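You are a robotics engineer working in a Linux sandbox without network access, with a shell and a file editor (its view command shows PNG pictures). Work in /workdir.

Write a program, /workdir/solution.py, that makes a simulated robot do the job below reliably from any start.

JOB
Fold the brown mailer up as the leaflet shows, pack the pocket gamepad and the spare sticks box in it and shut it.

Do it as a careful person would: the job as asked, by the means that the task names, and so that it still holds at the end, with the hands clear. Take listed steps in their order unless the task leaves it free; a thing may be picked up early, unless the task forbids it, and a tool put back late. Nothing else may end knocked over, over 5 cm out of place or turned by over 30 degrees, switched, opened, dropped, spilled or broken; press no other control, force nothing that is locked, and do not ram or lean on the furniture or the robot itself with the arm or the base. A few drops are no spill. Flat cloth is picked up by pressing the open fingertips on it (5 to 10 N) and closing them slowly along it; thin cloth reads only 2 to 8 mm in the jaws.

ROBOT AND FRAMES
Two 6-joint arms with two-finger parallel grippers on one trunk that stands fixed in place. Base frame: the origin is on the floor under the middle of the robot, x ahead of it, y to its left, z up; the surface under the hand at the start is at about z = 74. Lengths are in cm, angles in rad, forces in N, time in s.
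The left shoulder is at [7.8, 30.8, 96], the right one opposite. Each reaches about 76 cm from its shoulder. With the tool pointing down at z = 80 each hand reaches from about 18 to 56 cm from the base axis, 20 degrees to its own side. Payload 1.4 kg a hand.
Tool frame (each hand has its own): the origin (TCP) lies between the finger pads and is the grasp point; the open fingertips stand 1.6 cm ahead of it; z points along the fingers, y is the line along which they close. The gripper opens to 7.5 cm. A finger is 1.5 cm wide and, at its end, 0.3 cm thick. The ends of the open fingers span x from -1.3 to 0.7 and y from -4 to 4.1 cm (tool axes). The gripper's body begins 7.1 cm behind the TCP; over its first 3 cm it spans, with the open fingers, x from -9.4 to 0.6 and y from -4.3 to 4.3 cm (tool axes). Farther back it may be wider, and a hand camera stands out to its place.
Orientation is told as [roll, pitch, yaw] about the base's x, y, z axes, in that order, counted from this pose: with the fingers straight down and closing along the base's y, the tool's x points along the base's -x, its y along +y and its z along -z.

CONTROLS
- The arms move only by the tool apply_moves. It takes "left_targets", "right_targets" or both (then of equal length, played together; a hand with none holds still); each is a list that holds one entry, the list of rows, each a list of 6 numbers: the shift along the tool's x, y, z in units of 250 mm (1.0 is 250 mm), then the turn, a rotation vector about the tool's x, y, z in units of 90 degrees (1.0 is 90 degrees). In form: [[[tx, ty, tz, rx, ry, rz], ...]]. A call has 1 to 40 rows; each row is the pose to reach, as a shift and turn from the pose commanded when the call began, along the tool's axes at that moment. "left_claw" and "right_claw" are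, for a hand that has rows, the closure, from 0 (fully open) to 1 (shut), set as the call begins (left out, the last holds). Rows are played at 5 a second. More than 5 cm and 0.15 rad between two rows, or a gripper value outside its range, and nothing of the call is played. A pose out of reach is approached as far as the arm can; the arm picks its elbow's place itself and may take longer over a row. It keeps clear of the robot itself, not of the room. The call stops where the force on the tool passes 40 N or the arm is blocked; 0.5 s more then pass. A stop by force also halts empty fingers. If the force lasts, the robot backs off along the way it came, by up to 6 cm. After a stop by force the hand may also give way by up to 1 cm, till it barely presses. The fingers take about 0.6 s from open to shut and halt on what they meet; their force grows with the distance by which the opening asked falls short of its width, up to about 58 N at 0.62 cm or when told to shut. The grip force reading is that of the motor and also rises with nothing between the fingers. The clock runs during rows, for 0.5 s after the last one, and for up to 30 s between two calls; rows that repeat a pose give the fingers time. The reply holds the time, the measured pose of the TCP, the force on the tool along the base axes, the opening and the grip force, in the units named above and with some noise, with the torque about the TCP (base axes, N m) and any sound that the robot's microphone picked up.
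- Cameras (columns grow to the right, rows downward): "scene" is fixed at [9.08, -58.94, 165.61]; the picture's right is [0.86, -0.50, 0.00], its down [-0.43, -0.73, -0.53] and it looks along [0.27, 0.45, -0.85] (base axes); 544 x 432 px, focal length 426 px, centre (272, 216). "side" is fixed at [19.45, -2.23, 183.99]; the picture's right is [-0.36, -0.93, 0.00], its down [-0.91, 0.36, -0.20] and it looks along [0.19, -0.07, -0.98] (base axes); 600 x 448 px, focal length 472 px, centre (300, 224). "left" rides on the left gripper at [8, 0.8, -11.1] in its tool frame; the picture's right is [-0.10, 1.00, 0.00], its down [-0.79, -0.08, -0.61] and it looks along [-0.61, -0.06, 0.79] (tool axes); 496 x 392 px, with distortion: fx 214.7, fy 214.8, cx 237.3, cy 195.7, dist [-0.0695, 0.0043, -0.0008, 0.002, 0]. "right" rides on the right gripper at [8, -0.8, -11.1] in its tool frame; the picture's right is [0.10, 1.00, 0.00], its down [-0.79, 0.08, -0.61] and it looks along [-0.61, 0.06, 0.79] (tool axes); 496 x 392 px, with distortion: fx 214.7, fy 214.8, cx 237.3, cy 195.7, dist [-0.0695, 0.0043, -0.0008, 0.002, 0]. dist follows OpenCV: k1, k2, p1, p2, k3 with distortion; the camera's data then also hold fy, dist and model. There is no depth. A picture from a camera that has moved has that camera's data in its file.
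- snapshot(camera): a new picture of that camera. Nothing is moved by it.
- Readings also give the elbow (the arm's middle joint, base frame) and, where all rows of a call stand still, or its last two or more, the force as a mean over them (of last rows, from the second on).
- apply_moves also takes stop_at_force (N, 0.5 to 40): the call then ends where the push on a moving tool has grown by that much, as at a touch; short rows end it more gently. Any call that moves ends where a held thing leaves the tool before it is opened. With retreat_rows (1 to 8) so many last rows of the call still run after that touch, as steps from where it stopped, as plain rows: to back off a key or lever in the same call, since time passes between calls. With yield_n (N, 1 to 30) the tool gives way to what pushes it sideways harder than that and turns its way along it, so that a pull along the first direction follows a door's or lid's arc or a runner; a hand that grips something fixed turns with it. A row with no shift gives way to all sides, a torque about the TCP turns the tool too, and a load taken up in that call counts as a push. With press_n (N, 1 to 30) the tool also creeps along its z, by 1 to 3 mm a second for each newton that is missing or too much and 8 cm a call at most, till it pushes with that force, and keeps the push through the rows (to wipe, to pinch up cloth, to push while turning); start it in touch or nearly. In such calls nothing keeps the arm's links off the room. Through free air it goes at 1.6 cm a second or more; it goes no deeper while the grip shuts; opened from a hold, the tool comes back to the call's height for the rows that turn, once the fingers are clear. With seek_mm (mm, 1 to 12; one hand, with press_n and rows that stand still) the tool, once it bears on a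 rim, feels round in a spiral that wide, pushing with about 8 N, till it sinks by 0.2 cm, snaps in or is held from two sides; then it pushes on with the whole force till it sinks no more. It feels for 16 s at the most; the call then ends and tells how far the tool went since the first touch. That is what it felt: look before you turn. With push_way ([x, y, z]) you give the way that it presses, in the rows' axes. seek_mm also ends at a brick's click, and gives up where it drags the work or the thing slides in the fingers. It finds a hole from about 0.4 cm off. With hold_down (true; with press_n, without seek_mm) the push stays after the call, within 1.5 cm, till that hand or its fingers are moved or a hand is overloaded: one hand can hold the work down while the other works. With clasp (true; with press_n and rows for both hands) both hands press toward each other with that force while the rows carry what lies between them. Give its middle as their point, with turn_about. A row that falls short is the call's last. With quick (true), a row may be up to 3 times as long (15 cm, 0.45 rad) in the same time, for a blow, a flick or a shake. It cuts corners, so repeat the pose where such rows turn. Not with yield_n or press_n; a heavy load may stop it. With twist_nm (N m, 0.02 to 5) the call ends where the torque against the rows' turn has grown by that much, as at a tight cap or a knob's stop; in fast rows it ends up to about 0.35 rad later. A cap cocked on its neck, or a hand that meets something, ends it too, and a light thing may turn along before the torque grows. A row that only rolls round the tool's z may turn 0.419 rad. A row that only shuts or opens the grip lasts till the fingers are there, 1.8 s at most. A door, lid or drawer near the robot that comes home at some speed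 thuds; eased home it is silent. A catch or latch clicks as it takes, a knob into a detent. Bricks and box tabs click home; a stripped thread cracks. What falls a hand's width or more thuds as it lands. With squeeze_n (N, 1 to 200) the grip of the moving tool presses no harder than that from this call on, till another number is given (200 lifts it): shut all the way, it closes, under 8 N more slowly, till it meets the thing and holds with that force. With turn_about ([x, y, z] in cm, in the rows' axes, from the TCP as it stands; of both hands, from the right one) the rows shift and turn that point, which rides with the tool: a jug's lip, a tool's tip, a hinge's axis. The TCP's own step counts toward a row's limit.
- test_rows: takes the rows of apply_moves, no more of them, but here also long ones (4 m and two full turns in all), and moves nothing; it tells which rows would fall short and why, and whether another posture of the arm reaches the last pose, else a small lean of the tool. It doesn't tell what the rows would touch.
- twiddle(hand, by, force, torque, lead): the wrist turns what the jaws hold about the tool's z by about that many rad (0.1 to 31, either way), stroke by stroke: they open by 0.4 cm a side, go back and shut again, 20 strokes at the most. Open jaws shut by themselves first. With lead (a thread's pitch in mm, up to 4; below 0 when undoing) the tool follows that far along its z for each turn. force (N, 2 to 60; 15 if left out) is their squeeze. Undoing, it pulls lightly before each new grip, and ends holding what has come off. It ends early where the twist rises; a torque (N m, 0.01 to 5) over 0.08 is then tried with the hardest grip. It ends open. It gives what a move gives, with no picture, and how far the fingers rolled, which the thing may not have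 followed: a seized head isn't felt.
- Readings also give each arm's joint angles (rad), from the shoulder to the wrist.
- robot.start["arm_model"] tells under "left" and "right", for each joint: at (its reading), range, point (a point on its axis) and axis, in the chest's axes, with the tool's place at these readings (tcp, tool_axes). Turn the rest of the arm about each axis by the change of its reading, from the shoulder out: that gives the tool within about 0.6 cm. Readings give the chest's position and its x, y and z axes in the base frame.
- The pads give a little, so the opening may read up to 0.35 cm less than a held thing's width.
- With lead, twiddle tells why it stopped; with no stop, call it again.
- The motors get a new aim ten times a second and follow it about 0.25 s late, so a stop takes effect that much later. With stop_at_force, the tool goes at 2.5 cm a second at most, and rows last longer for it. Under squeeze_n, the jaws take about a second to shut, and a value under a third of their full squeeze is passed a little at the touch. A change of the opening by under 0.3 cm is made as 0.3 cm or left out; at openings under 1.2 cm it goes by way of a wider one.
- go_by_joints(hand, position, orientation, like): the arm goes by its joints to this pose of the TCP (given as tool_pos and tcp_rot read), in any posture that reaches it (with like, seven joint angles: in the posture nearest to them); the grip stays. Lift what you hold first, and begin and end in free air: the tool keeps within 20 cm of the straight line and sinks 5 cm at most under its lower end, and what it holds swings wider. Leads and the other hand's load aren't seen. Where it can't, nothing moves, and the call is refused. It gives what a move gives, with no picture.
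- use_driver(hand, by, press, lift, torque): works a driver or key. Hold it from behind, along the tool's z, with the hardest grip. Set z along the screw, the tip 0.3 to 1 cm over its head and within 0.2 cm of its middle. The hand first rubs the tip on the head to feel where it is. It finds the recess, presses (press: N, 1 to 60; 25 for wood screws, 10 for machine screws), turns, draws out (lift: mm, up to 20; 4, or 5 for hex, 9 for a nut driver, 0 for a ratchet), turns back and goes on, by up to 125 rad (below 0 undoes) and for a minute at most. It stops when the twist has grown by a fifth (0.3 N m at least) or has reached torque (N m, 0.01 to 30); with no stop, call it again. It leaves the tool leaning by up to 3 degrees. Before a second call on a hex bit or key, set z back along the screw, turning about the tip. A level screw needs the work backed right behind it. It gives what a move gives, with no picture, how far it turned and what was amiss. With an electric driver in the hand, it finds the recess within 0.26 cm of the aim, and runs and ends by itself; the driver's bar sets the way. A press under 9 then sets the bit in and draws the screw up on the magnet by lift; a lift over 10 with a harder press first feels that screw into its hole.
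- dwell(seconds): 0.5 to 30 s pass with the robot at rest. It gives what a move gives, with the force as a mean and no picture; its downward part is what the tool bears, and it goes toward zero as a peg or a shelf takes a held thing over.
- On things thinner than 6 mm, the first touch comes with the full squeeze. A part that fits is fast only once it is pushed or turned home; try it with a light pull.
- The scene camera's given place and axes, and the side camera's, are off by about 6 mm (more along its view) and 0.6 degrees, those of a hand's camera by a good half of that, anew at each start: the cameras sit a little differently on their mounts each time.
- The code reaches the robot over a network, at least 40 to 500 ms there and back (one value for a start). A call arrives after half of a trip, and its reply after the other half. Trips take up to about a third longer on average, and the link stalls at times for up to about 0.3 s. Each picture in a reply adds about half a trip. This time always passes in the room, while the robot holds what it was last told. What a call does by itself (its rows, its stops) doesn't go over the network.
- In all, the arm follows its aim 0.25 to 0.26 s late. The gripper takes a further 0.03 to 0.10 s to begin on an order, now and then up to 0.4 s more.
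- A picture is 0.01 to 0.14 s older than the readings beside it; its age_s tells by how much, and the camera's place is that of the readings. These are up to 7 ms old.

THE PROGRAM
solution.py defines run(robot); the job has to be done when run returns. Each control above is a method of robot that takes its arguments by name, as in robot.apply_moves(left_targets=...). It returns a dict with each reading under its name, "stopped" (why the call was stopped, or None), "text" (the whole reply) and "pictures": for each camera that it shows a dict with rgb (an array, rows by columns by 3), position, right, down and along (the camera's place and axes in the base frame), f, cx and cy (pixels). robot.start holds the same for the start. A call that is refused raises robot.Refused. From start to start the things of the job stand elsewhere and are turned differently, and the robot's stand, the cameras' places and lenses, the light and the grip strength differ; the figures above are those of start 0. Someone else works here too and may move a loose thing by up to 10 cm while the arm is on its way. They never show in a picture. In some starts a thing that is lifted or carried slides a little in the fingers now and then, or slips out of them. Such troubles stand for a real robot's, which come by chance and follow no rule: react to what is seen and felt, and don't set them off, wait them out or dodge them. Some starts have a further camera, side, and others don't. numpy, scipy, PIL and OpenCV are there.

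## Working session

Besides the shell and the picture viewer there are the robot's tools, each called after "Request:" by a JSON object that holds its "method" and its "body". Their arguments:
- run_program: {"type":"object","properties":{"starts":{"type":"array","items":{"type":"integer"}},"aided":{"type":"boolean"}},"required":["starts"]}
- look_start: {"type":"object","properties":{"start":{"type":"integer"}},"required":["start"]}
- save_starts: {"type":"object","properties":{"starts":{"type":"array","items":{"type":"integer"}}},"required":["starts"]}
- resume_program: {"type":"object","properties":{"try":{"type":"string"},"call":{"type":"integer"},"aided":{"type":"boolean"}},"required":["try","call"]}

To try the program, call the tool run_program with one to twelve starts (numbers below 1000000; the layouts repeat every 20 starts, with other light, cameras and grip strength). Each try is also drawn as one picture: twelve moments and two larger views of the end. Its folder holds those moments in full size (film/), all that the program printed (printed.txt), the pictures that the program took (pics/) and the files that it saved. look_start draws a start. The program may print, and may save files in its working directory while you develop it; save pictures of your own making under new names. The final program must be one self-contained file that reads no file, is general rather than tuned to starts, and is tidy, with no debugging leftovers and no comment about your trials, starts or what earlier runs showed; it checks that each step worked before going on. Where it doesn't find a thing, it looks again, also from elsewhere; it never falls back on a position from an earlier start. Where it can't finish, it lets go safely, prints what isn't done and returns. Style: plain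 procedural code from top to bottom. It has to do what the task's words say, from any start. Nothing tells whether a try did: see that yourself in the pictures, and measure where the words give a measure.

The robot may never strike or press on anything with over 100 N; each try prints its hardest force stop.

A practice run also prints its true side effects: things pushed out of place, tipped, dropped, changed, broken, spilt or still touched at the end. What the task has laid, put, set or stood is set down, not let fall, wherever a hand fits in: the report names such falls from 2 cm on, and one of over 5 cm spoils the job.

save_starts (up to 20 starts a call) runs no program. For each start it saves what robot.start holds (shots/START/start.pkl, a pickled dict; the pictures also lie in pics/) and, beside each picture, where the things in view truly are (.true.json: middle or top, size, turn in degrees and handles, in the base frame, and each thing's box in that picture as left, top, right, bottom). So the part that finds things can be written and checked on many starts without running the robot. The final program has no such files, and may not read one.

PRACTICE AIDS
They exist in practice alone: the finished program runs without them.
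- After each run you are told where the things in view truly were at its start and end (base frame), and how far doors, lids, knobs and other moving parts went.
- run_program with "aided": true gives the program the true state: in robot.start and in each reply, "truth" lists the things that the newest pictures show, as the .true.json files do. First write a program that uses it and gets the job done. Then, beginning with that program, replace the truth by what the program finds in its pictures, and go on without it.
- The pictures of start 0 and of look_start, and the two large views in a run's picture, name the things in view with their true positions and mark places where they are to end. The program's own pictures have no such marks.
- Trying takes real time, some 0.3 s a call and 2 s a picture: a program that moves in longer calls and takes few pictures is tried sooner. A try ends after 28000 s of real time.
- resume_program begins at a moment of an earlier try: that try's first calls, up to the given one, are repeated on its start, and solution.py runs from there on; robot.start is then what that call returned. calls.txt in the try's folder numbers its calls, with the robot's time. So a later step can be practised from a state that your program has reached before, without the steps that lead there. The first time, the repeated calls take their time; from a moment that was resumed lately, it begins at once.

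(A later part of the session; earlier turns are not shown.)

Request:
{"method": "resume_program", "body": {"try": "059_start16", "call": 203, "aided": true}}

```text
start 16: the program ran to its end; ended at 379 s after 32 calls; force stops 0; side effects: pk mailer lid is still touched; pk mailer right dust is still touched; picture: runs/063_start16/film.png
truly, at the start (base frame, cm): brown mailer middle [42.1, 11.4, 74.1], turned -109.0 degrees; pocket gamepad middle [57.1, 39.0, 74.8], turned -34.0 degrees; brown mailer inside top [42.5, 11.3, 74.3], turned -109.0 degrees; spare sticks box middle [58.4, -20.0, 75.0], turned -87.0 degrees; battery cell middle [56.3, -39.4, 74.9], turned -90.0 degrees; battery cell middle [60.3, -39.4, 74.9], turned -90.0 degrees; brown mailer left front ear middle [37.9, 25.6, 74.1], turned to -0.0 degrees (shut 90.0, open 0.0); inner parts tray middle [61.5, -39.4, 74.4], turned -90.0 degrees; lower shell middle [58.1, -57.0, 75.8], turned -90.0 degrees; speaker middle [63.7, -39.4, 74.9], turned -90.0 degrees; brown mailer right inner wall middle [35.5, -7.4, 74.1], turned to 0.0 degrees (shut 90.0, open 0.0); brown mailer left inner wall middle [48.7, 30.2, 74.1], turned to 0.0 degrees (shut 90.0, open 0.0); brown mailer left wall top middle [47.6, 27.0, 74.1], turned to 0.0 degrees (shut 90.0, open 0.0); rumble motor middle [67.1, -42.0, 75.4], turned -90.0 degrees; brown mailer left outer wall middle [46.4, 23.7, 74.1], turned to -0.0 degrees (shut 90.0, open 0.0); rumble motor middle [67.1, -36.8, 75.4], turned -90.0 degrees
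truly, at the end (base frame, cm): brown mailer middle [35.8, 3.6, 74.2], turned -91.0 degrees; pocket gamepad middle [57.1, 39.0, 74.8], turned -34.0 degrees; brown mailer inside top [36.2, 3.6, 74.3], turned -91.0 degrees; spare sticks box middle [58.4, -20.0, 75.0], turned -87.0 degrees; brown mailer right lid wing middle [41.2, -7.6, 86.0], turned to 0.3 degrees (shut 90.0, open 0.0); brown mailer lid middle [41.5, 3.5, 85.9], turned to 2.1 degrees (shut 90.0, open 0.0); brown mailer right back ear middle [38.8, -6.1, 77.2], turned to 87.5 degrees (shut 90.0, open 0.0); brown mailer tuck flap middle [41.4, 3.5, 94.2], turned to -0.5 degrees (shut 90.0, open 0.0); brown mailer back wall middle [41.5, 3.5, 77.3], turned to 88.9 degrees (shut 90.0, open 0.0); brown mailer right front ear middle [32.0, -6.1, 77.5], turned to 83.2 degrees (shut 90.0, open 0.0); brown mailer right outer wall middle [35.5, -9.4, 74.2], turned to 0.6 degrees (shut 90.0, open 0.0); brown mailer left wall top middle [36.1, 17.4, 79.4], turned to 40.4 degrees (shut 90.0, open 0.0); brown mailer left lid wing middle [41.7, 14.5, 86.0], turned to -0.6 degrees (shut 90.0, open 0.0); brown mailer left inner wall middle [36.0, 14.5, 81.0], turned to 64.0 degrees (shut 90.0, open 0.0); brown mailer right wall top middle [35.4, -12.9, 74.2], turned to 0.7 degrees (shut 90.0, open 0.0); brown mailer front wall middle [29.7, 3.7, 77.3], turned to 82.4 degrees (shut 90.0, open 0.0)
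truly, parts that move: brown mailer left front ear turns from 90 (shut) to 0 (open) degrees: -0 at the start, -0 to 91.8 on the way, 80.6 at the end; brown mailer right inner wall turns from 90 (shut) to 0 (open) degrees: 0 at the start, 0 to 0.4 on the way, 0.4 at the end; brown mailer left inner wall turns from 90 (shut) to 0 (open) degrees: 0 at the start, -0.1 to 110.9 on the way, 64 at the end; brown mailer left wall top turns from 90 (shut) to 0 (open) degrees: 0 at the start, 0 to 78.7 on the way, 40.4 at the end; brown mailer left outer wall turns from 90 (shut) to 0 (open) degrees: -0 at the start, -0 to 90.4 on the way, 51.1 at the end; brown mailer right lid wing turns from 90 (shut) to 0 (open) degrees: 0.1 at the start, -0.5 to 0.3 on the way, 0.3 at the end; brown mailer lid turns from 90 (shut) to 0 (open) degrees: 2.1 at the start, 1 to 2.1 on the way, 2.1 at the end; brown mailer right back ear turns from 90 (shut) to 0 (open) degrees: 87.5 at the start, 87.5 to 87.5 on the way, 87.5 at the end
The mailer is folded, packed and shut.
```

```bash
cd /workdir && cat runs/063_start16/log.txt | cut -c1-250 | sed -n '7,99p'
```

```text
8 353 raise_side:1539<do_job:1521 BOX(36.0,3.3,-2.0,0.0) err(-0.0,0.8,1.4) back=90 innerL=12 outerL=15 outerR=1 topL=13 | r(5.2,-7.9,11.3) off(-0.3,-0.1,-0.2) F(-2,-5,14) w0.23 l(-2.3,20.1,4.3) off(0.7,0.4,0.1) F(3,5,-0) w0.00 
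9 355 raise_side:1541<do_job:1521  frontL=82 innerL=6 outerL=57 topL=14 | l(-2.4,14.5,9.1) off(0.6,0.0,0.2) F(3,2,-1) w0.00 
10 356 raise_side:1542<do_job:1521  outerL=62 topL=13 | l(-2.4,13.7,8.6) off(0.6,-0.1,0.2) F(0,2,2) w2.00 
11 357 raise_side:1543<do_job:1521  frontL=84 innerL=4 outerL=67 topL=12 | l(-2.6,13.0,7.8) off(0.4,-0.1,0.2) F(-1,1,2) w3.89 
12 358 raise_side:1544<do_job:1521  frontL=86 outerL=77 | l(-2.6,11.6,8.2) off(0.4,0.1,0.2) F(-0,2,-2) w3.89 
13 359 raise_side:1546<do_job:1521  backL=89 frontL=88 outerL=86 | l(-2.8,10.4,8.4) off(0.2,0.0,0.2) F(1,2,-0) w3.89 
MARK r call 13
14 360 latch_side:1560<do_job:1522  frontL=90 innerL=10 outerL=90 topL=21 | l(-2.9,8.7,9.2) off(0.1,-1.3,0.9) F(-3,4,-1) w3.86 
15 360 latch_side:1560<do_job:1522  front=80 innerL=12 topL=32 | l(-2.9,7.9,8.8) off(0.1,-1.5,0.6) F(-1,3,1) w3.86 
16 361 latch_side:1560<do_job:1522  topL=43 | l(-2.9,7.5,8.4) off(0.0,-1.3,0.5) F(-0,3,4) w3.89 
17 362 latch_side:1560<do_job:1522  frontL=92 innerL=17 topL=52 | l(-3.0,7.2,7.8) off(0.0,-1.1,0.3) F(0,2,5) w3.91 
18 363 latch_side:1560<do_job:1522  frontL=90 innerL=20 outerL=88 topL=72 | l(-3.0,7.2,6.9) off(0.0,-0.9,-0.0) F(2,1,6) w3.91 
19 363 latch_side:1560<do_job:1522  innerL=32 outerL=87 topL=79 | l(-3.0,7.5,6.2) off(-0.0,-0.5,-0.1) F(1,-3,6) w3.93 
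20 364 latch_side:1560<do_job:1522  front=81 innerL=56 topL=76 | l(-3.0,7.7,5.5) off(0.0,-0.4,-0.3) F(2,-3,5) w3.93 
21 366 latch_side:1561<do_job:1522 BOX(35.9,3.6,-2.0,0.0) err(0.1,-0.1,1.4) innerL=58 topL=74 | l(-3.3,8.0,5.4) off(-0.3,0.1,-0.6) F(2,-1,1) w2.76 
22 368 latch_side:1562<do_job:1522  innerL=84 outerL=89 | l(-3.3,7.6,2.7) off(-0.3,0.0,-0.1) F(-2,2,3) w2.71 
23 369 latch_side:1563<do_job:1522  innerL=111 topL=69 | l(-3.3,9.9,2.6) off(-0.3,0.4,-0.2) F(0,-1,-1) w0.85 
24 371 latch_side:1565<do_job:1522   | l(-3.2,9.8,2.7) off(-0.2,0.4,-0.1) F(-1,1,12) w0.92 
25 372 latch_side:1565<do_job:1522   | l(-3.3,9.7,2.3) off(-0.3,0.3,-0.5) F(1,-1,12) w0.92 
26 373 latch_side:1565<do_job:1522  front=82 innerL=109 topL=71 | l(-3.5,9.8,1.6) off(-0.5,0.3,-1.2) F(2,-2,12) w0.92 
27 374 let_go:726<latch_side:1568 BOX(35.9,3.6,-2.0,2.0) err(0.1,-0.1,1.4) back=91 topL=67 | l(-3.4,9.7,2.4) off(-0.0,-0.1,-0.4) F(3,-3,-3) w1.24 
28 375 let_go:727<latch_side:1568 BOX(35.9,3.6,-2.0,0.0) err(0.1,-0.1,1.4) back=89 innerL=98 topL=61 | l(-3.0,9.5,3.0) off(0.4,-0.2,0.2) F(-0,-0,-2) w2.97 
29 376 let_go:728<latch_side:1568  backL=87 frontL=81 innerL=64 outerL=51 topL=40 | l(-5.2,9.7,9.6) off(0.1,-0.1,0.0) F(-0,1,-3) w2.97 
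30 378 travel:702<look:766   | l(-0.8,23.1,14.4) off(0.5,0.1,-0.6) F(-2,-1,-0) w2.97 
  LOOK [0] share 0.62 box (37.0,2.5,-3.7) err (1.23,-1.14,-2.74) back=91/89 front=68/82 FIXBOX FIXinnerL FIXfront FIXouterL FIXtopL
END 378.9
```

```bash
cd /workdir; ls; wc -l src/*; cat mk.sh; cat st.py; cat t/ed.py
```

```text
__pycache__
geo.py
lib0.py
lib1.py
m.sh
mk.sh
mock.py
mont.py
off.py
old
pics
plan.py
pr.sh
runs
shots
solution.py
src
st.py
start0
t
  307 src/arm.py
  186 src/dbg.py
    1 src/empty.py
  666 src/job.py
   74 src/model.py
    3 src/saved.py
  278 src/see.py
 1515 total
#!/bin/bash
# mk.sh final | mk.sh SHADOW STOP [extra files]
cd /workdir
if [ "$1" = final ]; then cat src/arm.py src/model.py src/see.py src/job.py > solution.py
else
sh=$1; st=$2; shift; shift
(cat src/arm.py src/model.py src/see.py src/job.py src/dbg.py src/saved.py; echo "SHADOW, STOP = $sh, $st"; for f in "$@"; do cat $f; done) > solution.py
fi
python3 -m py_compile solution.py; date
import sys,pickle,zlib,base64,glob
if len(sys.argv)<2:
    open('/workdir/src/saved.py','w').write('\n\nSAVED = None\n'); sys.exit()
d=glob.glob('/workdir/runs/%03d_start%s'%(int(sys.argv[1]),sys.argv[2]))[0]
s=pickle.load(open(d+'/state_%s.pkl'%sys.argv[3],'rb'))
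open('/workdir/src/saved.py','w').write('\n\nSAVED = "%s"\n'%base64.b64encode(zlib.compress(pickle.dumps(s))).decode())
print(d.split('/')[-1],'call',s['_n'])
A,J,E,M,G='/workdir/src/arm.py','/workdir/src/job.py','/workdir/src/see.py','/workdir/src/model.py','/workdir/src/dbg.py'
def sub(f,a,b,n=1):
    s=open(f).read(); assert s.count(a)>=1,(f,a); assert n==0 or s.count(a)==n,(s.count(a),a); open(f,'w').write(s.replace(a,b))
def func(f,name,text):
    """replace a whole top-level function"""
    s=open(f).read(); i=s.index('\ndef %s('%name)+1; j=s.find('\n\n\n',i); j=len(s) if j<0 else j
    open(f,'w').write(s[:i]+text.strip('\n')+(s[j:] if j<len(s) else '\n')) if text else open(f,'w').write(s[:i]+s[j+3:])
```

```bash
cd /workdir; cat src/arm.py
```

```text
import contextlib
import re
import numpy as np
import cv2
from scipy.spatial.transform import Rotation

HANDS = ("left", "right")
SIDE = {"left": 1, "right": -1}
DOWN = np.diag([-1.0, 1.0, -1.0])
TIP = np.array([0.0, 0.0, 1.6])
JOINTS = [0, 1, 3, 4, 5, 6]
STIFFNESS = np.array([60.0, 62, 60, 10, 10, 9])
TABLE = 74.0
S = {}


class Failed(Exception):
    """A step went wrong, and may be tried again."""


class GiveUp(Exception):
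    """The job can't be finished."""


def expm(v):
    return cv2.Rodrigues(np.asarray(v, float))[0]


def rotvec(R):
    return Rotation.from_matrix(R).as_rotvec()


def rot(axis, deg):
    return expm(np.eye(3)["xyz".index(axis)] * np.radians(deg))


def pose(p=(0, 0, 0), R=np.eye(3)):
    T = np.eye(4)
    T[:3, :3] = R
    T[:3, 3] = p
    return T


def inv(T):
    return pose(-T[:3, :3].T @ T[:3, 3], T[:3, :3].T)


def carry(T, pts):
    return np.asarray(pts, float) @ T[:3, :3].T + T[:3, 3]


def square(R):
    u, _, vt = np.linalg.svd(R)
    return u @ vt


def read_pose(r, hand):
    return pose(r[hand + "_tool_pos"], Rotation.from_euler("xyz", r[hand + "_tcp_rot"]).as_matrix() @ DOWN)


def fk(hand, q):
    """Tool pose, joint points and joint axes of the ideal arm."""
    m = S["arm"][hand]
    T = pose(S["chest"])
    pts, axes = [], []
    for k in range(6):
        p, a = m["point"][k], m["axis"][k]
        pts.append(T[:3, :3] @ p + T[:3, 3])
        axes.append(T[:3, :3] @ a)
        R = expm(a * (q[k] - m["at"][k]))
        T = T @ pose(p - R @ p, R)
    return T @ m["tool"], np.array(pts), np.array(axes)


def ik(hand, goal, q0=None, spare=0.0):
    """Joint angles of the ideal arm for a tool pose, and how far they miss it. spare is kept from each joint's ends. Where
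    the pose can't be had, the fingertips get there and the hand leans otherwise, which up to 17 degrees is no miss."""
    low, high = S["arm"][hand]["range"].T + np.radians(spare) * np.array([[1], [-1]])
    if q0 is None:
        w = carry(goal, [-4.4, 0, -16.6]) - S["chest"] - S["arm"][hand]["point"][0]
        q0 = [-SIDE[hand] * np.arctan2(w[1], w[0]), 0.6, 1.7, 0.5, 1.57, 0.0]
    q = np.clip(q0, low, high)
    for _ in range(60):
        T, pts, axes = fk(hand, q)
        tip = carry(T, TIP)
        e = np.r_[carry(goal, TIP) - tip, 4 * rotvec(goal[:3, :3] @ T[:3, :3].T)]
        J = np.vstack([np.cross(axes, tip - pts).T, 4 * axes.T])
        for _ in range(2):
            d = np.linalg.solve(J.T @ J + 0.3 * np.eye(6), J.T @ e)
            J[:, ((q <= low) & (d < 0)) | ((q >= high) & (d > 0))] = 0
        if np.abs(d).max() < 1e-4:
            break
        q = np.clip(q + d * min(1, 0.4 / np.abs(d).max()), low, high)
    return q, np.linalg.norm(e[:3]) + 3 * max(0, np.linalg.norm(e[3:]) - 1.2)


def weight_torques(hand, q):
    T, p, a = fk(hand, q)
    places = np.array([p[0], (p[1] + p[2]) / 2, (p[2] + p[3]) / 2, (p[3] + p[4]) / 2, carry(T, [-4.4, 0, -15]), carry(T, [-3.5, 0, -9])])
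    kg = np.array([0, 1.4, 1.0, 0.45, 0.4, 0.65])
    levers = np.array([kg[j:] @ (places[j:] - p[j]) for j in range(6)]) / 100
    return np.sum(a * np.cross(levers, [0, 0, -9.81]), 1)


# An arm's errors: joint offsets, sag per N m, backlash (all in degrees), shift and turn of its foot, turn of its camera.
ERROR_MEAN = np.r_[np.zeros(6), 0, 0.05, 0.08, 0.5, 0.6, 0.1, 0.17, 0.06, 0.03, 0.01, 0.05, 0.02, 0, 0, 0, 0, -0.8, np.zeros(7)]
ERROR_SPREAD = np.r_[0.5, 0.6, 0.7, 3, 3, 3, 0.01, 0.05, 0.08, 0.12, 0.25, 0.1, [0.04] * 6, [2.0] * 3, [0.4] * 3, [0.4] * 3, [0.05] * 3]


def joint_errors(hand, q, lean, p):
    return np.radians(p[:6] + p[6:12] * weight_torques(hand, q) + p[12:18] * lean)


def foot_error(p):
    at = np.array([30.0, 0, 75])
    R = expm(np.radians(p[21:24]))
    return pose(at + p[18:21] - R @ at, R)


def true_pose(hand, q, lean=0.0, p=None):
    """Where the tool truly is at these joint readings; lean is the side of the backlash that each joint is on."""
    p = S["errors"][hand] if p is None else p
    return foot_error(p) @ fk(hand, q + joint_errors(hand, q, lean, p))[0]


def joints_for(hand, T, q0=None):
    """The joint readings at which the tool truly is at T."""
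    p = S["errors"][hand]
    q, miss = ik(hand, inv(foot_error(p)) @ T, q0, np.array([3, 3, 22, 11, 7, 7]))
    return q - joint_errors(hand, q, 0.0, p), miss


def joints(hand):
    return np.array(S["reply"][hand + "_joint angles"])[JOINTS]


def leaning(hand):
    return np.clip((joints(hand) - S["told"][hand]) / np.radians(0.2), -1, 1)


def where(hand):
    """The tool's true pose now. What bends the motors beyond their friction also bends the links."""
    q = joints(hand)
    bent = q - S["told"][hand]
    load = STIFFNESS * (bent - np.clip(bent, -S["drag"][hand], S["drag"][hand]))
    return true_pose(hand, q + np.radians(S["errors"][hand][6:12]) * load, leaning(hand))


def begin(robot):
    r = robot.start
    S.update(robot=robot, chest=np.array(r["chest position"]), reply=r, arm={}, errors={}, told={}, aim={}, goal={}, way={}, drag={},
             trim={}, mount={}, tint={h: (-0.42, 125.0) for h in HANDS}, angles=dict.fromkeys(CREASES, 0.0), box=np.array([34.0, 0, 0]),
             clicks=0, holder=None, held_by=None, taken=None)
    for h in HANDS:
        m = r["arm_model"][h]
        axes = np.array(m["axis"])[JOINTS]
        S["arm"][h] = dict(at=np.array(m["at"])[JOINTS], point=np.array(m["point"])[JOINTS], range=np.array(m["range"])[JOINTS],
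                           axis=axes / np.linalg.norm(axes, axis=1)[:, None], tool=pose(m["tcp"], square(np.array(m["tool_axes"]).T)))
        S["errors"][h] = ERROR_MEAN.copy()
        S["drag"][h] = np.radians([0.22, 0.85, 0.55, 0.55, 0.42, 0.36])
        start_from_here(h)


def spot(tip, yaw=0, lean=(0, 0), push=(0, 0, 0), step=2.5, finger=0, side=1, frame=None):
    """A waypoint: the place of the fingertips, the hand's turn and its lean toward x and y (degrees), the force that it is to
    push with, and the cm a row on the way there. With finger, the place is that of a point so far along the tool's y. It is
    given in a frame (x, y, yaw) on the table, by default the mailer's; side -1 mirrors it."""
    x, y, turn = S["box"] if frame is None else frame
    w = np.r_[tip, yaw, lean, push, step, finger] * [1, side, 1, side, 1, side, 1, side, 1, 1, side]
    for k in (0, 4, 6):
        w[k:k + 2] = rot("z", turn)[:2, :2] @ w[k:k + 2]
    return w + np.r_[x, y, TABLE, turn, np.zeros(7)]


def attitude(yaw, lean):
    return expm(np.radians([-lean[1], lean[0], 0])) @ rot("z", yaw) @ DOWN


def tool(w):
    R = attitude(w[3], w[4:6])
    return pose(w[:3] - R @ (TIP + [0, w[10], 0]), R)


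def turn_and_lean(R):
    tilt = np.cross([0, 0, 1], -R[:, 2])
    tilt *= np.arccos(np.clip(-R[2, 2], -1, 1)) / (np.linalg.norm(tilt) + 1e-9)
    return np.degrees(rotvec(expm(-tilt) @ R @ DOWN)[2]), np.degrees([tilt[1], -tilt[0]])


def start_from_here(hand):
    S["told"][hand] = S["aim"][hand] = joints(hand)
    S["way"][hand] = np.zeros(6)
    S["trim"][hand] = np.zeros(3)
    T = where(hand)
    yaw, lean = turn_and_lean(T[:3, :3])
    S["goal"][hand] = np.r_[carry(T, TIP), yaw, lean, 0, 0, 0, 2.5, 0]


def jump(hand, w):
    """Go through free air to a waypoint, by the joints."""
    q, miss = joints_for(hand, tool(w))
    if miss > 0.3:
        raise Failed("the %s hand can't reach %s" % (hand, w[:3].round()))
    N = fk(hand, q)[0]
    S["reply"] = S["robot"].go_by_joints(
        hand=hand, position=N[:3, 3].tolist(), like=np.insert(q, 2, 0).tolist(),
        orientation=Rotation.from_matrix(N[:3, :3] @ DOWN).as_euler("xyz").tolist())
    S["told"][hand] = S["aim"][hand] = q
    S["way"][hand] = np.zeros(6)
    S["trim"][hand] = np.zeros(3)
    S["goal"][hand] = w


def send(rows, claws, **options):
    """Play rows of joint angles, the same number for each hand. Tells why, if they were cut short."""
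    rows = {h: [S["told"][h]] + list(qs) for h, qs in rows.items()}
    total = 0
    while total < len(next(iter(rows.values()))) - 1:
        steps = [inv(fk(h, qs[total])[0]) @ fk(h, qs[total + 1])[0] for h, qs in rows.items()]
        if any(np.linalg.norm(D[:3, 3]) > 4.9 or np.linalg.norm(rotvec(D[:3, :3])) > 0.147 for D in steps):
            for qs in rows.values():
                qs.insert(total + 1, (qs[total] + qs[total + 1]) / 2)
        else:
            total += 1
    for first in range(0, total, 40):
        args = dict(options)
        for h, qs in rows.items():
            back = inv(fk(h, qs[first])[0])
            steps = [back @ fk(h, q)[0] for q in qs[first + 1:first + 41]]
            args[h + "_targets"] = [[np.r_[D[:3, 3] / 25, rotvec(D[:3, :3]) / (np.pi / 2)].tolist() for D in steps]]
            if h in claws and first == 0:
                args[h + "_claw"] = float(claws[h])
        S["reply"] = S["robot"].apply_moves(**args)
        S["clicks"] += S["reply"]["text"].count("click")
        if S["reply"]["stopped"]:
            for h in HANDS:
                start_from_here(h)
            return S["reply"]["stopped"]
        short = re.search(r"out of reach.*?row (\d+).*", S["reply"]["text"])
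        for h, qs in rows.items():
            k = first + int(short[1]) if short else min(first + 40, total)
            S["told"][h] = (qs[k - 1] + qs[k]) / 2 if short else qs[k]
        if short:
            return short[0]


def move(paths, claws={}, rest=0, again=2, **options):
    """Take each hand through its list of waypoints. The joints are soft, so each is told more than it should do: by what
    the push will bend it, and by its friction. Card that slides off a finger stops a move, which then goes on again."""
    count = max(len(p) for p in paths.values())
    ways = {h: [S["goal"][h]] + list(p) + [p[-1]] * (count - len(p)) for h, p in paths.items()}
    rows = {h: [] for h in paths}
    aims, senses = dict(S["aim"]), dict(S["way"])
    for i in range(count):
        parts = 1
        for w in ways.values():
            d = w[i + 1] - w[i]
            parts = max(parts, np.linalg.norm(d[:3]) / w[i + 1][9], np.linalg.norm(d[3:6]) / 7.5, np.linalg.norm(d[6:9]) / 4)
        for h, w in ways.items():
            for t in np.linspace(0, 1, int(np.ceil(parts - 0.05)) + 1)[1:]:
                goal = w[i] + t * (w[i + 1] - w[i])
                q, miss = joints_for(h, pose(S["trim"][h]) @ tool(goal), aims[h])
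                if miss > 2:
                    raise Failed("the %s hand can't reach %s" % (h, goal[:3].round()))
                T, points, axes = fk(h, q)
                torques = np.cross(axes, carry(T, TIP + [0, goal[10], 0]) - points) @ goal[6:9] / 100
                q = q + torques * (1 / STIFFNESS + np.radians(S["errors"][h][6:12]))
                aims[h], senses[h] = q, np.clip(senses[h] + (q - aims[h]) / np.radians(0.08), -1, 1)
                q = q + senses[h] * (S["drag"][h] + np.radians(S["errors"][h][12:18]))
                rows[h].append(np.clip(q, *(S["arm"][h]["range"].T + [[0.01], [-0.01]])))
    goals = {**S["goal"], **{h: w[-1] for h, w in ways.items()}}
    S.update(aim=aims, way=senses, goal=dict(goals))
    why = send({h: qs + [qs[-1]] * rest for h, qs in rows.items()}, claws, **options)
    if why and again and "left the tool" in why:
        move({h: [w] for h, w in goals.items()}, claws, rest, again - 1, **options)
    elif why:
        raise Failed(why)


def tip_at(hand):
    """Where the point between the fingertips truly is, in the mailer's frame."""
    return carry(inv(flat_pose(*S["box"])) @ where(hand), TIP + [0, S["goal"][hand][10], 0])


def flat_pose(x, y, yaw):
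    return pose([x, y, TABLE], rot("z", yaw))


def off_goal(hand):
    return carry(where(hand), TIP + [0, S["goal"][hand][10], 0]) - S["goal"][hand][:3]


def trim(hand, axes=(1, 1, 1)):
    """Make up, from now on, for what the free hand falls short of its goal."""
    S["trim"][hand] = np.clip(S["trim"][hand] - off_goal(hand) * axes, -0.8, 0.8)


def claw(width):
    return float(np.clip(1 - width / 7.5, 0, 1))


def opening(hand):
    return S["reply"][hand + "_opening"]


def dirs(deg):
    return np.cos(np.radians(deg)), np.sin(np.radians(deg))
```

```bash
cd /workdir; cat src/model.py
```

```text
# The mailer's own frame: origin under the middle of its floor, x toward the lid, y to the left, z up.
CARD = 0.3


def make_panels():
    """name: (parent, a point on the crease, the way out from the crease, outline in the flat blank)."""
    P = {"floor": (None, (0, 0), (1, 0), [(-5.66, -9.82), (5.66, -9.82), (5.66, 9.82), (-5.66, 9.82)])}
    for n, e in (("front", -1), ("back", 1)):
        P[n] = ("floor", (5.66 * e, 0), (e, 0), [(5.66 * e, -9.5), (11.95 * e, -9.5), (11.95 * e, 9.5), (5.66 * e, 9.5)])
    P["lid"] = ("back", (11.95, 0), (1, 0), [(11.95, -8.67), (22.95, -8.67), (22.95, 8.67), (11.95, 8.67)])
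    half = [(22.95, 8.2), (26.5, 8.2), (27.55, 7.92), (28.32, 7.15), (28.6, 6.1)]
    P["tuck"] = ("lid", (22.95, 0), (1, 0), half + [(x, -y) for x, y in half[::-1]])
    for n, s in (("L", 1), ("R", -1)):
        for wall, e in (("front", -1), ("back", 1)):
            ear = [(6.0, 9.5), (6.0, 14.3), (6.4, 14.7), (10.1, 14.7), (11.5, 12.3), (11.7, 9.5)]
            P[wall + n] = (wall, (0, 9.5 * s), (0, s), [(x * e, y * s) for x, y in ear])
        for kind, parent, y0, y1, x0, x1 in (("outer", "floor", 9.82, 16.13, 5.8, 5.8), ("top", "outer" + n, 16.13, 16.8, 5.4, 5.35),
                                             ("inner", "top" + n, 16.8, 22.9, 5.35, 5.05)):
            P[kind + n] = (parent, (0, y0 * s), (0, s), [(-x0, y0 * s), (-x1, y1 * s), (x1, y1 * s), (x0, y0 * s)])
        wing = [(12.25, 8.67), (12.45, 9.6), (12.9, 10.6), (14.3, 12.25), (16.9, 14.1), (20.3, 14.1), (22.2, 8.67)]
        P["wing" + n] = ("lid", (0, 8.67 * s), (0, s), [(x, y * s) for x, y in wing])
    return P


PANELS = make_panels()
BLANK = [p[3] for p in PANELS.values()]
CREASES = [n for n in PANELS if n != "floor"]


def frames(angles):
    """Where each panel of the flat blank goes with the creases at these angles (degrees)."""
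    F = {"floor": np.eye(4)}
    for n in CREASES:
        parent, at, out, _ = PANELS[n]
        R = expm(np.array([out[1], -out[0], 0.0]) * np.radians(angles.get(n, 0.0)))
        p = np.array([at[0], at[1], CARD / 2])
        F[n] = F[parent] @ pose(p - R @ p, R)
    return F


def make_edges(gap=0.6):
    """Points along the flat blank's cut edges, each with the way out of the card there."""
    rows = []
    for n, (_, _, _, outline) in PANELS.items():
        pts = np.array(outline, float)
        lines = [(a, b, pts.mean(0), 1) for a, b in zip(pts[:-1], pts[1:])]
        if n == "floor":
            lines = [(np.array([1.9 * e, y * s]), np.array([4.05 * e, y * s]), np.array([3 * e, 9.17 * s]), -1)
                     for e in (1, -1) for s in (1, -1) for y in (8.93,)]
        elif n in ("back", "lid") or n[:3] == "top":
            lines = []
        elif n == "front":
            arc = [np.array([-11.95 + 1.1 * np.cos(a), 1.1 * np.sin(a)]) for a in np.radians([-75, -37, 0, 37, 75])]
            lines = [(np.array([-11.95, 1.3 * s]), np.array([-11.95, 9.4 * s]), pts.mean(0), 1) for s in (1, -1)]
            lines += [(a, b, np.array([-11.95, 0]), -1) for a, b in zip(arc[:-1], arc[1:])]
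        elif n[:5] == "outer":
            lines = [lines[0], lines[2]]
        elif n[:5] == "inner":
            y = pts[1, 1]
            lines = [lines[0], lines[2]] + [(np.array([a, y]), np.array([b, y]), pts.mean(0), 1) for a, b in ((-5, -4.2), (-1.7, 1.7), (4.2, 5))]
        for a, b, middle, sign in lines:
            count = max(1, int(round(np.linalg.norm(b - a) / gap)))
            out = np.array([b[1] - a[1], a[0] - b[0]]) / np.linalg.norm(b - a)
            out *= sign * np.sign(out @ (a - middle))
            rows += [[*(a + (b - a) * (i + 0.5) / count), *out] for i in range(count)]
    return np.array(rows)


EDGES = make_edges()
ROUND = [(3.5 + 2.5 * np.cos(a), 2.5 * np.sin(a)) for a in np.radians(range(-90, 91, 30))]
THINGS = {"gamepad": dict(outline=ROUND + [(-x, -y) for x, y in ROUND], width=5.0, height=1.7),
          "sticks box": dict(outline=[(3.5, 2.25), (-3.5, 2.25), (-3.5, -2.25), (3.5, -2.25)], width=4.5, height=2.0)}
```

```bash
cd /workdir; cat src/see.py
```

```text
# Pictures are redrawn as those of an ideal camera with this focal length, centre and size.
FOCAL, CENTRE, SIZE = 215.0, np.array([280.0, 215.0]), (560, 430)
# Views from above cover this part of the table, in cells of half a centimetre.
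GRID = np.stack(np.meshgrid(np.arange(8, 80, 0.5), np.arange(-60, 60, 0.5), indexing="ij"), -1)


def project(pts):
    return FOCAL * pts[..., :2] / np.maximum(pts[..., 2:], 0.5) + CENTRE


def sample(image, uv):
    uv = uv.astype(np.float32)
    return cv2.remap(image, uv[..., 0], uv[..., 1], cv2.INTER_LINEAR)


def ramp(x, low, high):
    return np.clip((x - low) / (high - low), 0, 1)


def cover(solids):
    """The pixels that convex solids cover; their corners are given in the camera's frame."""
    mask = np.zeros(SIZE[::-1], np.uint8)
    corners = np.int32(16 * np.clip(project(np.vstack(solids)), -3000, 3000) + 0.5)
    for part in np.split(corners, np.cumsum([len(s) for s in solids[:-1]], dtype=int)):
        cv2.fillConvexPoly(mask, cv2.convexHull(part), 1, shift=4)
    return mask


def view_of(hand, pic, q, lean, width):
    """Straighten a hand camera's picture and tell its colours apart. warm is 0 on the blue mat and 1 on the brown card; grey
    things have 0.63 and the sticks box has -0.5. clear is what the gripper doesn't hide."""
    x, y = np.moveaxis((np.stack(np.meshgrid(*map(np.arange, SIZE)), -1) - CENTRE) / FOCAL, -1, 0)
    k1, k2, p1, p2, k3 = pic.get("dist", np.zeros(5))
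    r2 = x * x + y * y
    gain = 1 + r2 * (k1 + r2 * (k2 + r2 * k3))
    u = pic["f"] * (x * gain + 2 * p1 * x * y + p2 * (r2 + 2 * x * x)) + pic["cx"] - 0.5
    v = pic.get("fy", pic["f"]) * (y * gain + p1 * (r2 + 2 * y * y) + 2 * p2 * x * y) + pic["cy"] - 0.5
    rgb = cv2.remap(pic["rgb"], np.float32(u), np.float32(v), cv2.INTER_CUBIC, borderMode=cv2.BORDER_REPLICATE)
    S["mount"].setdefault(hand, inv(fk(hand, q)[0]) @ pose(pic["position"], square(np.array([pic["right"], pic["down"], pic["along"]]).T)))
    finger = np.array([(0.6, 0, 1.6), (-0.5, 0, 1.6), (0.6, 0.8, -1), (0.6, 2.7, -5), (0.6, 2.7, -7), (0.6, 0, -7), (-9, 0, -6), (-6, 0, -5)])
    body = [(x, y, z) for x in (-9, 0.6) for y in (-4.5, 4.5) for z in (-5.7, -12)]
    own = cover([carry(inv(S["mount"][hand]), p) for p in (body, finger + [0, width / 2, 0], finger * [1, -1, 1] - [0, width / 2, 0])])
    clear = (u > 0) & (v > 0) & (u < pic["rgb"].shape[1] - 1) & (v < pic["rgb"].shape[0] - 1) & (cv2.dilate(own, np.ones((7, 7))) == 0)
    r, g, b = cv2.split(cv2.GaussianBlur(np.float32(rgb), (0, 0), 0.7) + 8)
    full = np.where(r > 255, np.maximum(r, 0.9 * g * g / b), r)  # what red would read if it weren't overexposed
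    warm = np.log(full / b)
    blue = (warm < -0.2) & (g > 60) & clear
    if blue.sum() > 3000:
        S["tint"][hand] = np.median(warm[blue]), np.median(g[blue])
    return dict(hand=hand, q=q, lean=lean, rgb=rgb, red=r, clear=np.float32(clear),
                warm=np.float32((warm - S["tint"][hand][0]) / 0.92), bright=np.float32(g / S["tint"][hand][1]))


def photos(hands):
    """A picture from each of these hands, once they have come to rest."""
    S["reply"] = S["robot"].dwell(seconds=0.5)
    return [view_of(h, S["robot"].snapshot(camera=h)["pictures"][h], joints(h), leaning(h), opening(h)) for h in hands]


def eye(view):
    """Where the camera truly was."""
    return true_pose(view["hand"], view["q"], view["lean"]) @ S["mount"][view["hand"]]


def evidence(view, name):
    """For each pixel, 1 where it shows a thing of this colour, -1 where it shows something else, and 0 where it can't tell."""
    warm = view["warm"]
    grey = ramp(warm, 0.35, 0.5) * ramp(warm, 0.85, 0.75)
    known = view["clear"] * (1 - cv2.erode(grey * ramp(view["bright"], 0.7, 0.5), np.ones((3, 3))))
    if name == "card":
        core = cv2.erode(ramp(warm, 0.78, 0.88) * ramp(warm, 1.45, 1.3), np.ones((2, 2)))
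        like = cv2.dilate(core, np.ones((6, 6)), anchor=(2, 2)) * ramp(warm, 0.3, 0.65)
    elif name == "mat":
        like = ramp(warm, 0.4, 0.2)
    elif name == "gamepad":
        like = cv2.dilate(cv2.erode(grey, np.ones((5, 5))), np.ones((7, 7))) * ramp(warm, 0.15, 0.45)
    else:
        like = cv2.morphologyEx(ramp(warm, -0.13, -0.3), cv2.MORPH_CLOSE, np.ones((7, 7)))
    return np.float32((2 * like - 1) * known)


def from_above(view, name, height):
    """A picture's evidence for a colour, laid on the level plane at this height. What is seen at a slant counts less."""
    camera = eye(view)
    rays = np.dstack([GRID, np.full(GRID.shape[:2], TABLE + height)]) - camera[:3, 3]
    steep = np.float32(ramp(-rays[..., 2] / np.linalg.norm(rays, axis=-1), 0.3, 0.5))
    return steep * sample(evidence(view, name), project(rays @ camera[:3, :3]))


def footprint(outlines, place, grow=0.0, origin=GRID[0, 0], shape=GRID.shape[:2]):
    """The cells that these outlines cover when they lie at (x, y, yaw), widened by grow."""
    mask = np.zeros(shape, np.uint8)
    for outline in outlines:
        cells = 2 * (np.array(outline) @ rot("z", place[2])[:2, :2].T + place[:2] - origin)
        cv2.fillPoly(mask, [np.int32(np.round(16 * cells[:, ::-1]))], 1, shift=4)
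    return widened(mask > 0, grow)


def distance_to(cells):
    return cv2.distanceTransform(np.uint8(~cells), cv2.DIST_L2, 5) / 2


def widened(cells, by):
    return distance_to(cells) <= by


def best_match(views, name, height, outlines, yaws, rim, allowed=True):
    """Where from above these outlines are best filled with a colour that is missing on a rim round them; and how well, up to 1."""
    layers = np.array([from_above(v, name, height) * S.get("mat", True) for v in views])
    n = int(2 * (np.linalg.norm(np.vstack(outlines), axis=1).max() + rim)) + 1
    padded = np.pad(layers.sum(0) / np.maximum(abs(layers).sum(0), 1), n)
    found = []
    for yaw in yaws:
        inner, outer = [footprint(outlines, np.array([0, 0, yaw]), grow, np.full(2, -n / 2), (2 * n + 1,) * 2) for grow in (0, rim)]
        template = np.float32(inner / inner.sum() - (outer & ~inner) / (outer & ~inner).sum()) / 2
        _, score, _, (j, i) = cv2.minMaxLoc(cv2.matchTemplate(padded, template, cv2.TM_CCORR) * np.float32(allowed))
        found.append((score, *GRID[i, j], yaw))
    return np.array(max(found)[1:]), max(found)[0]


def silhouette_fit(views, name, solids, guess, steps, scans={}):
    """Change the numbers that solids takes till its outline agrees best with the pictures. scans gives for some of them
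    values to try first. Also tells the share of the outline's seen area that has the colour, less the rest."""
    seen = [(inv(eye(v)), evidence(v, name)) for v in views]

    def tally(x, layer=lambda e: e):
        parts = solids(x)
        return sum(cv2.sumElems(cv2.copyTo(layer(e), cover([carry(back, p) for p in parts])))[0] for back, e in seen)

    def score(x):
        return tally(x) - 2 * np.sum(((x - guess) / steps) ** 2) ** 0.5

    x, best = guess, score(guess)
    for size in (1, 0.5, 0.25, 0.12, 0.06):
        for sweep in range(12):
            before = best
            for k, step in enumerate(np.diag(steps)):
                scan = scans.get(k, []) if sweep == 1 and size > 0.4 else []
                for trial in [x + size * step, x - size * step] + [x + step * (value - x[k]) / steps[k] for value in scan]:
                    value = score(trial)
                    if value > best:
                        x, best = trial, value
            if best <= before and sweep > 0:
                break
    return x, tally(x) / max(tally(x, abs), 1)


def prism(outline, low, high):
    return np.array([(x, y, z) for x, y in outline for z in (low, high)])


def find_thing(name, views, near=None, floor=0.0):
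    """A thing's place (x, y, yaw) on the mat or near a place, or None."""
    outline, height = THINGS[name]["outline"], THINGS[name]["height"]
    allowed = S["table"] if near is None else np.linalg.norm(GRID - near[:2], axis=-1) < 14
    place, score = best_match(views, name, floor + 0.8 * height, [outline], range(0, 180, 10), 1.5, allowed)
    if score < (0.55 if near is None else 0.45):
        return None
    views = sorted(views, key=lambda v: -np.sum(from_above(v, name, floor + height)[footprint([outline], place)]))[:3]
    body = prism(outline, floor, floor + height)
    place, share = silhouette_fit(views, name, lambda x: [carry(flat_pose(*x), body)], place, np.array([0.6, 0.6, 6]))
    return place if share > 0.5 else None


def find_mailer(views, names):
    """Fit the mailer's place and the angles of these creases. Tells how well that agrees with the pictures, up to 1."""
    slabs = {n: prism(p[3], 0, CARD) for n, p in PANELS.items()}

    def solids(x):
        F, B = frames({**S["angles"], **dict(zip(names, np.maximum(x[3:], least)))}), flat_pose(*x[:3])
        return [carry(B @ F[n], slab) for n, slab in slabs.items()]

    least = [-40 if n == "lid" else 0 for n in names]
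    guess = np.r_[S["box"], [S["angles"][n] for n in names]]
    scans = {3 + k: range(low, 105, 10) for k, low in enumerate(least)}
    x, share = silhouette_fit(views, "card", solids, guess, np.r_[1, 1, 3, [8] * len(names)], scans)
    S["box"] = x[:3]
    S["angles"].update(zip(names, np.maximum(x[3:], least)))
    return share


def map_table(views):
    """Note where the mat is free or lies under the flat blank, how far it spreads, and where on it no big thing stands."""
    mat = np.max([from_above(v, "mat", 0) for v in views], 0) > 0.5
    free = widened(~widened(~mat, 1), 1) | footprint(BLANK, S["box"], 1)
    labels = cv2.connectedComponents(np.uint8(free))[1]
    S["free"] = labels == np.bincount(labels[free]).argmax()
    S["mat"] = np.outer(np.maximum.accumulate(S["free"].sum(1) > 100), S["free"].sum(0) > 20)
    S["table"] = S["mat"] & ~widened(~widened(S["free"] | ~S["mat"], 7.5), 8.5)


def flat_fit(view, seen, reaches=(35, 30, 25, 18, 12, 8, 5, 3, 2, 2, 2)):
    """Draw the flat blank's pose in the camera's frame onto its edges in the picture. Also tells how many edge points agree."""
    warm = ramp(view["warm"], 0.6, 0.85) * ramp(view["red"], 53, 83) * cv2.erode(view["clear"], np.ones((5, 5)))
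    blue = ramp(view["warm"], 0.35, 0.12)
    P = np.c_[EDGES[:, :2], np.full(len(EDGES), CARD)]
    N = np.c_[EDGES[:, 2:], np.zeros(len(EDGES))]
    rows = np.arange(len(EDGES))
    for reach in reaches:
        Q = carry(seen, P)
        uv = project(Q)
        t = project(carry(seen, P + 0.1 * np.cross(N, [0, 0, 1]))) - uv
        n = np.c_[t[:, 1], -t[:, 0]] / (np.linalg.norm(t, axis=1)[:, None] + 1e-9)
        n *= np.sign(np.sum(n * (project(carry(seen, P + 0.1 * N)) - uv), 1))[:, None]
        d = np.arange(-reach - 4, reach + 4.01, 0.5)
        line = uv[:, None] + d[None, :, None] * n[:, None]
        r, w, b = [sample(np.float32(layer), line) for layer in (view["red"], warm, blue)]
        g = (r[:, 7:-9] - r[:, 9:-7]) / (r[:, 4:-12] + 12) * w[:, 3:-13]
        if reach > 4:
            g = g * np.maximum(b[:, 16:], b[:, 12:-4])
        d = d[8:-8]
        k = np.clip(np.argmax(g * np.exp(-0.5 * (d / reach) ** 2), 1), 1, len(d) - 2)
        before, peak, after = g[rows, k - 1], g[rows, k], g[rows, k + 1]
        off = d[k] + 0.25 * np.clip((before - after) / np.minimum(before - 2 * peak + after, -1e-6), -2, 2)
        ok = (peak > 0.06) & (Q[:, 2] > 3)
        J = np.stack([np.sum((project(Q + 1e-3 * dq) - uv) * n, 1) / 1e-3 for dq in [*np.eye(3), *(np.cross(a, Q) for a in np.eye(3))]], 1)
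        x = np.zeros(6)
        for _ in range(6):
            weight = ok / (1 + ((off - J @ x) / max(0.5, reach / 4)) ** 2)
            x = np.linalg.solve(J.T @ (weight[:, None] * J) + np.diag([1, 1, 1, 100, 100, 100]) * reach ** 2 / 4, J.T @ (weight * off))
        seen = pose(x[:3], expm(x[3:])) @ seen
    return seen, np.sum(ok & (np.abs(off - J @ x) < 1))


def tip_pixel(gray, guess):
    x0, y0 = np.int32(guess) - 16
    g = cv2.resize(np.float32(gray[y0:y0 + 36, x0:x0 + 32]), None, fx=6, fy=6, interpolation=cv2.INTER_CUBIC)
    dark, bright = np.percentile(g, 3), np.median(g[:24])
    _, labels, stats, _ = cv2.connectedComponentsWithStats(np.uint8(g < (dark + bright) / 2))
    ys, xs = np.nonzero(labels == 1 + np.argmax(stats[1:, 4]))
    return np.array([x0 + (xs[ys <= ys.min() + 6].mean() + 0.5) / 6, y0 + ys.min() / 6]) - 0.5


def camera_mount(hand, views):
    """The camera's pose on the tool, from where the open fingertips show in its pictures."""
    M = S["mount"][hand]
    gray = np.max([v["rgb"].max(-1) for v in views if v["hand"] == hand], 0)
    A, b = np.zeros((3, 3)), np.zeros(3)
    for tip in ([0.58, 3.93, 1.6], [0.58, -3.93, 1.6]):
        d = M[:3, :3] @ np.r_[(tip_pixel(gray, project(carry(inv(M), tip))) - CENTRE) / FOCAL, 1]
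        across = np.eye(3) - np.outer(d, d) / (d @ d)
        A, b = A + across, b + across @ tip
    return pose(np.linalg.solve(A, b), M[:3, :3])


def fit_arms(views, box):
    """Fit both arms' errors and the blank's place to what the hand cameras saw of the flat blank. Gives each view's misfit."""
    mounts = {h: camera_mount(h, views) for h in HANDS}
    ahead = {h: ik(h, pose((42, 30 * SIDE[h], 88), DOWN))[0] for h in HANDS}
    n = len(ERROR_MEAN)

    def unpack(z):
        errors = {h: ERROR_MEAN + ERROR_SPREAD * z[k * n:k * n + n] for k, h in enumerate(HANDS)}
        return errors, {h: mounts[h] @ pose(p[27:30], expm(np.radians(p[24:27]))) for h, p in errors.items()}, box + z[-3:]

    def misfit(z):
        errors, mount, place = unpack(z)
        out = []
        for v in views:
            h = v["hand"]
            D = inv(true_pose(h, v["q"], v["lean"], errors[h])) @ flat_pose(*place) @ inv(v["seen"]) @ inv(mount[h])
            out.append(np.r_[(carry(D, TIP) - TIP) / 0.06, np.degrees(rotvec(D[:3, :3])) / 0.13] * v["weight"])
        for h, q in ahead.items():  # straight ahead of its shoulder a hand is about where it reads
            out.append((true_pose(h, q, 0.0, errors[h]) - fk(h, q)[0])[:3, 3] / [0.3, 0.2, 0.15])
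        return np.concatenate(out)

    z = np.zeros(2 * n + 3)
    prior = np.diag(np.r_[np.ones(2 * n), [0.01] * 3])
    for _ in range(3):
        e = misfit(z)
        J = np.stack([(misfit(z + 0.01 * d) - e) / 0.01 for d in np.eye(len(z))], 1)
        z = z - np.linalg.solve(J.T @ J + prior, J.T @ e + prior @ z)
    S["errors"], S["mount"], S["box"] = unpack(z)
    for h in HANDS:
        start_from_here(h)
    return np.sqrt(np.mean(misfit(z)[:-6].reshape(-1, 6) ** 2, 1))
```

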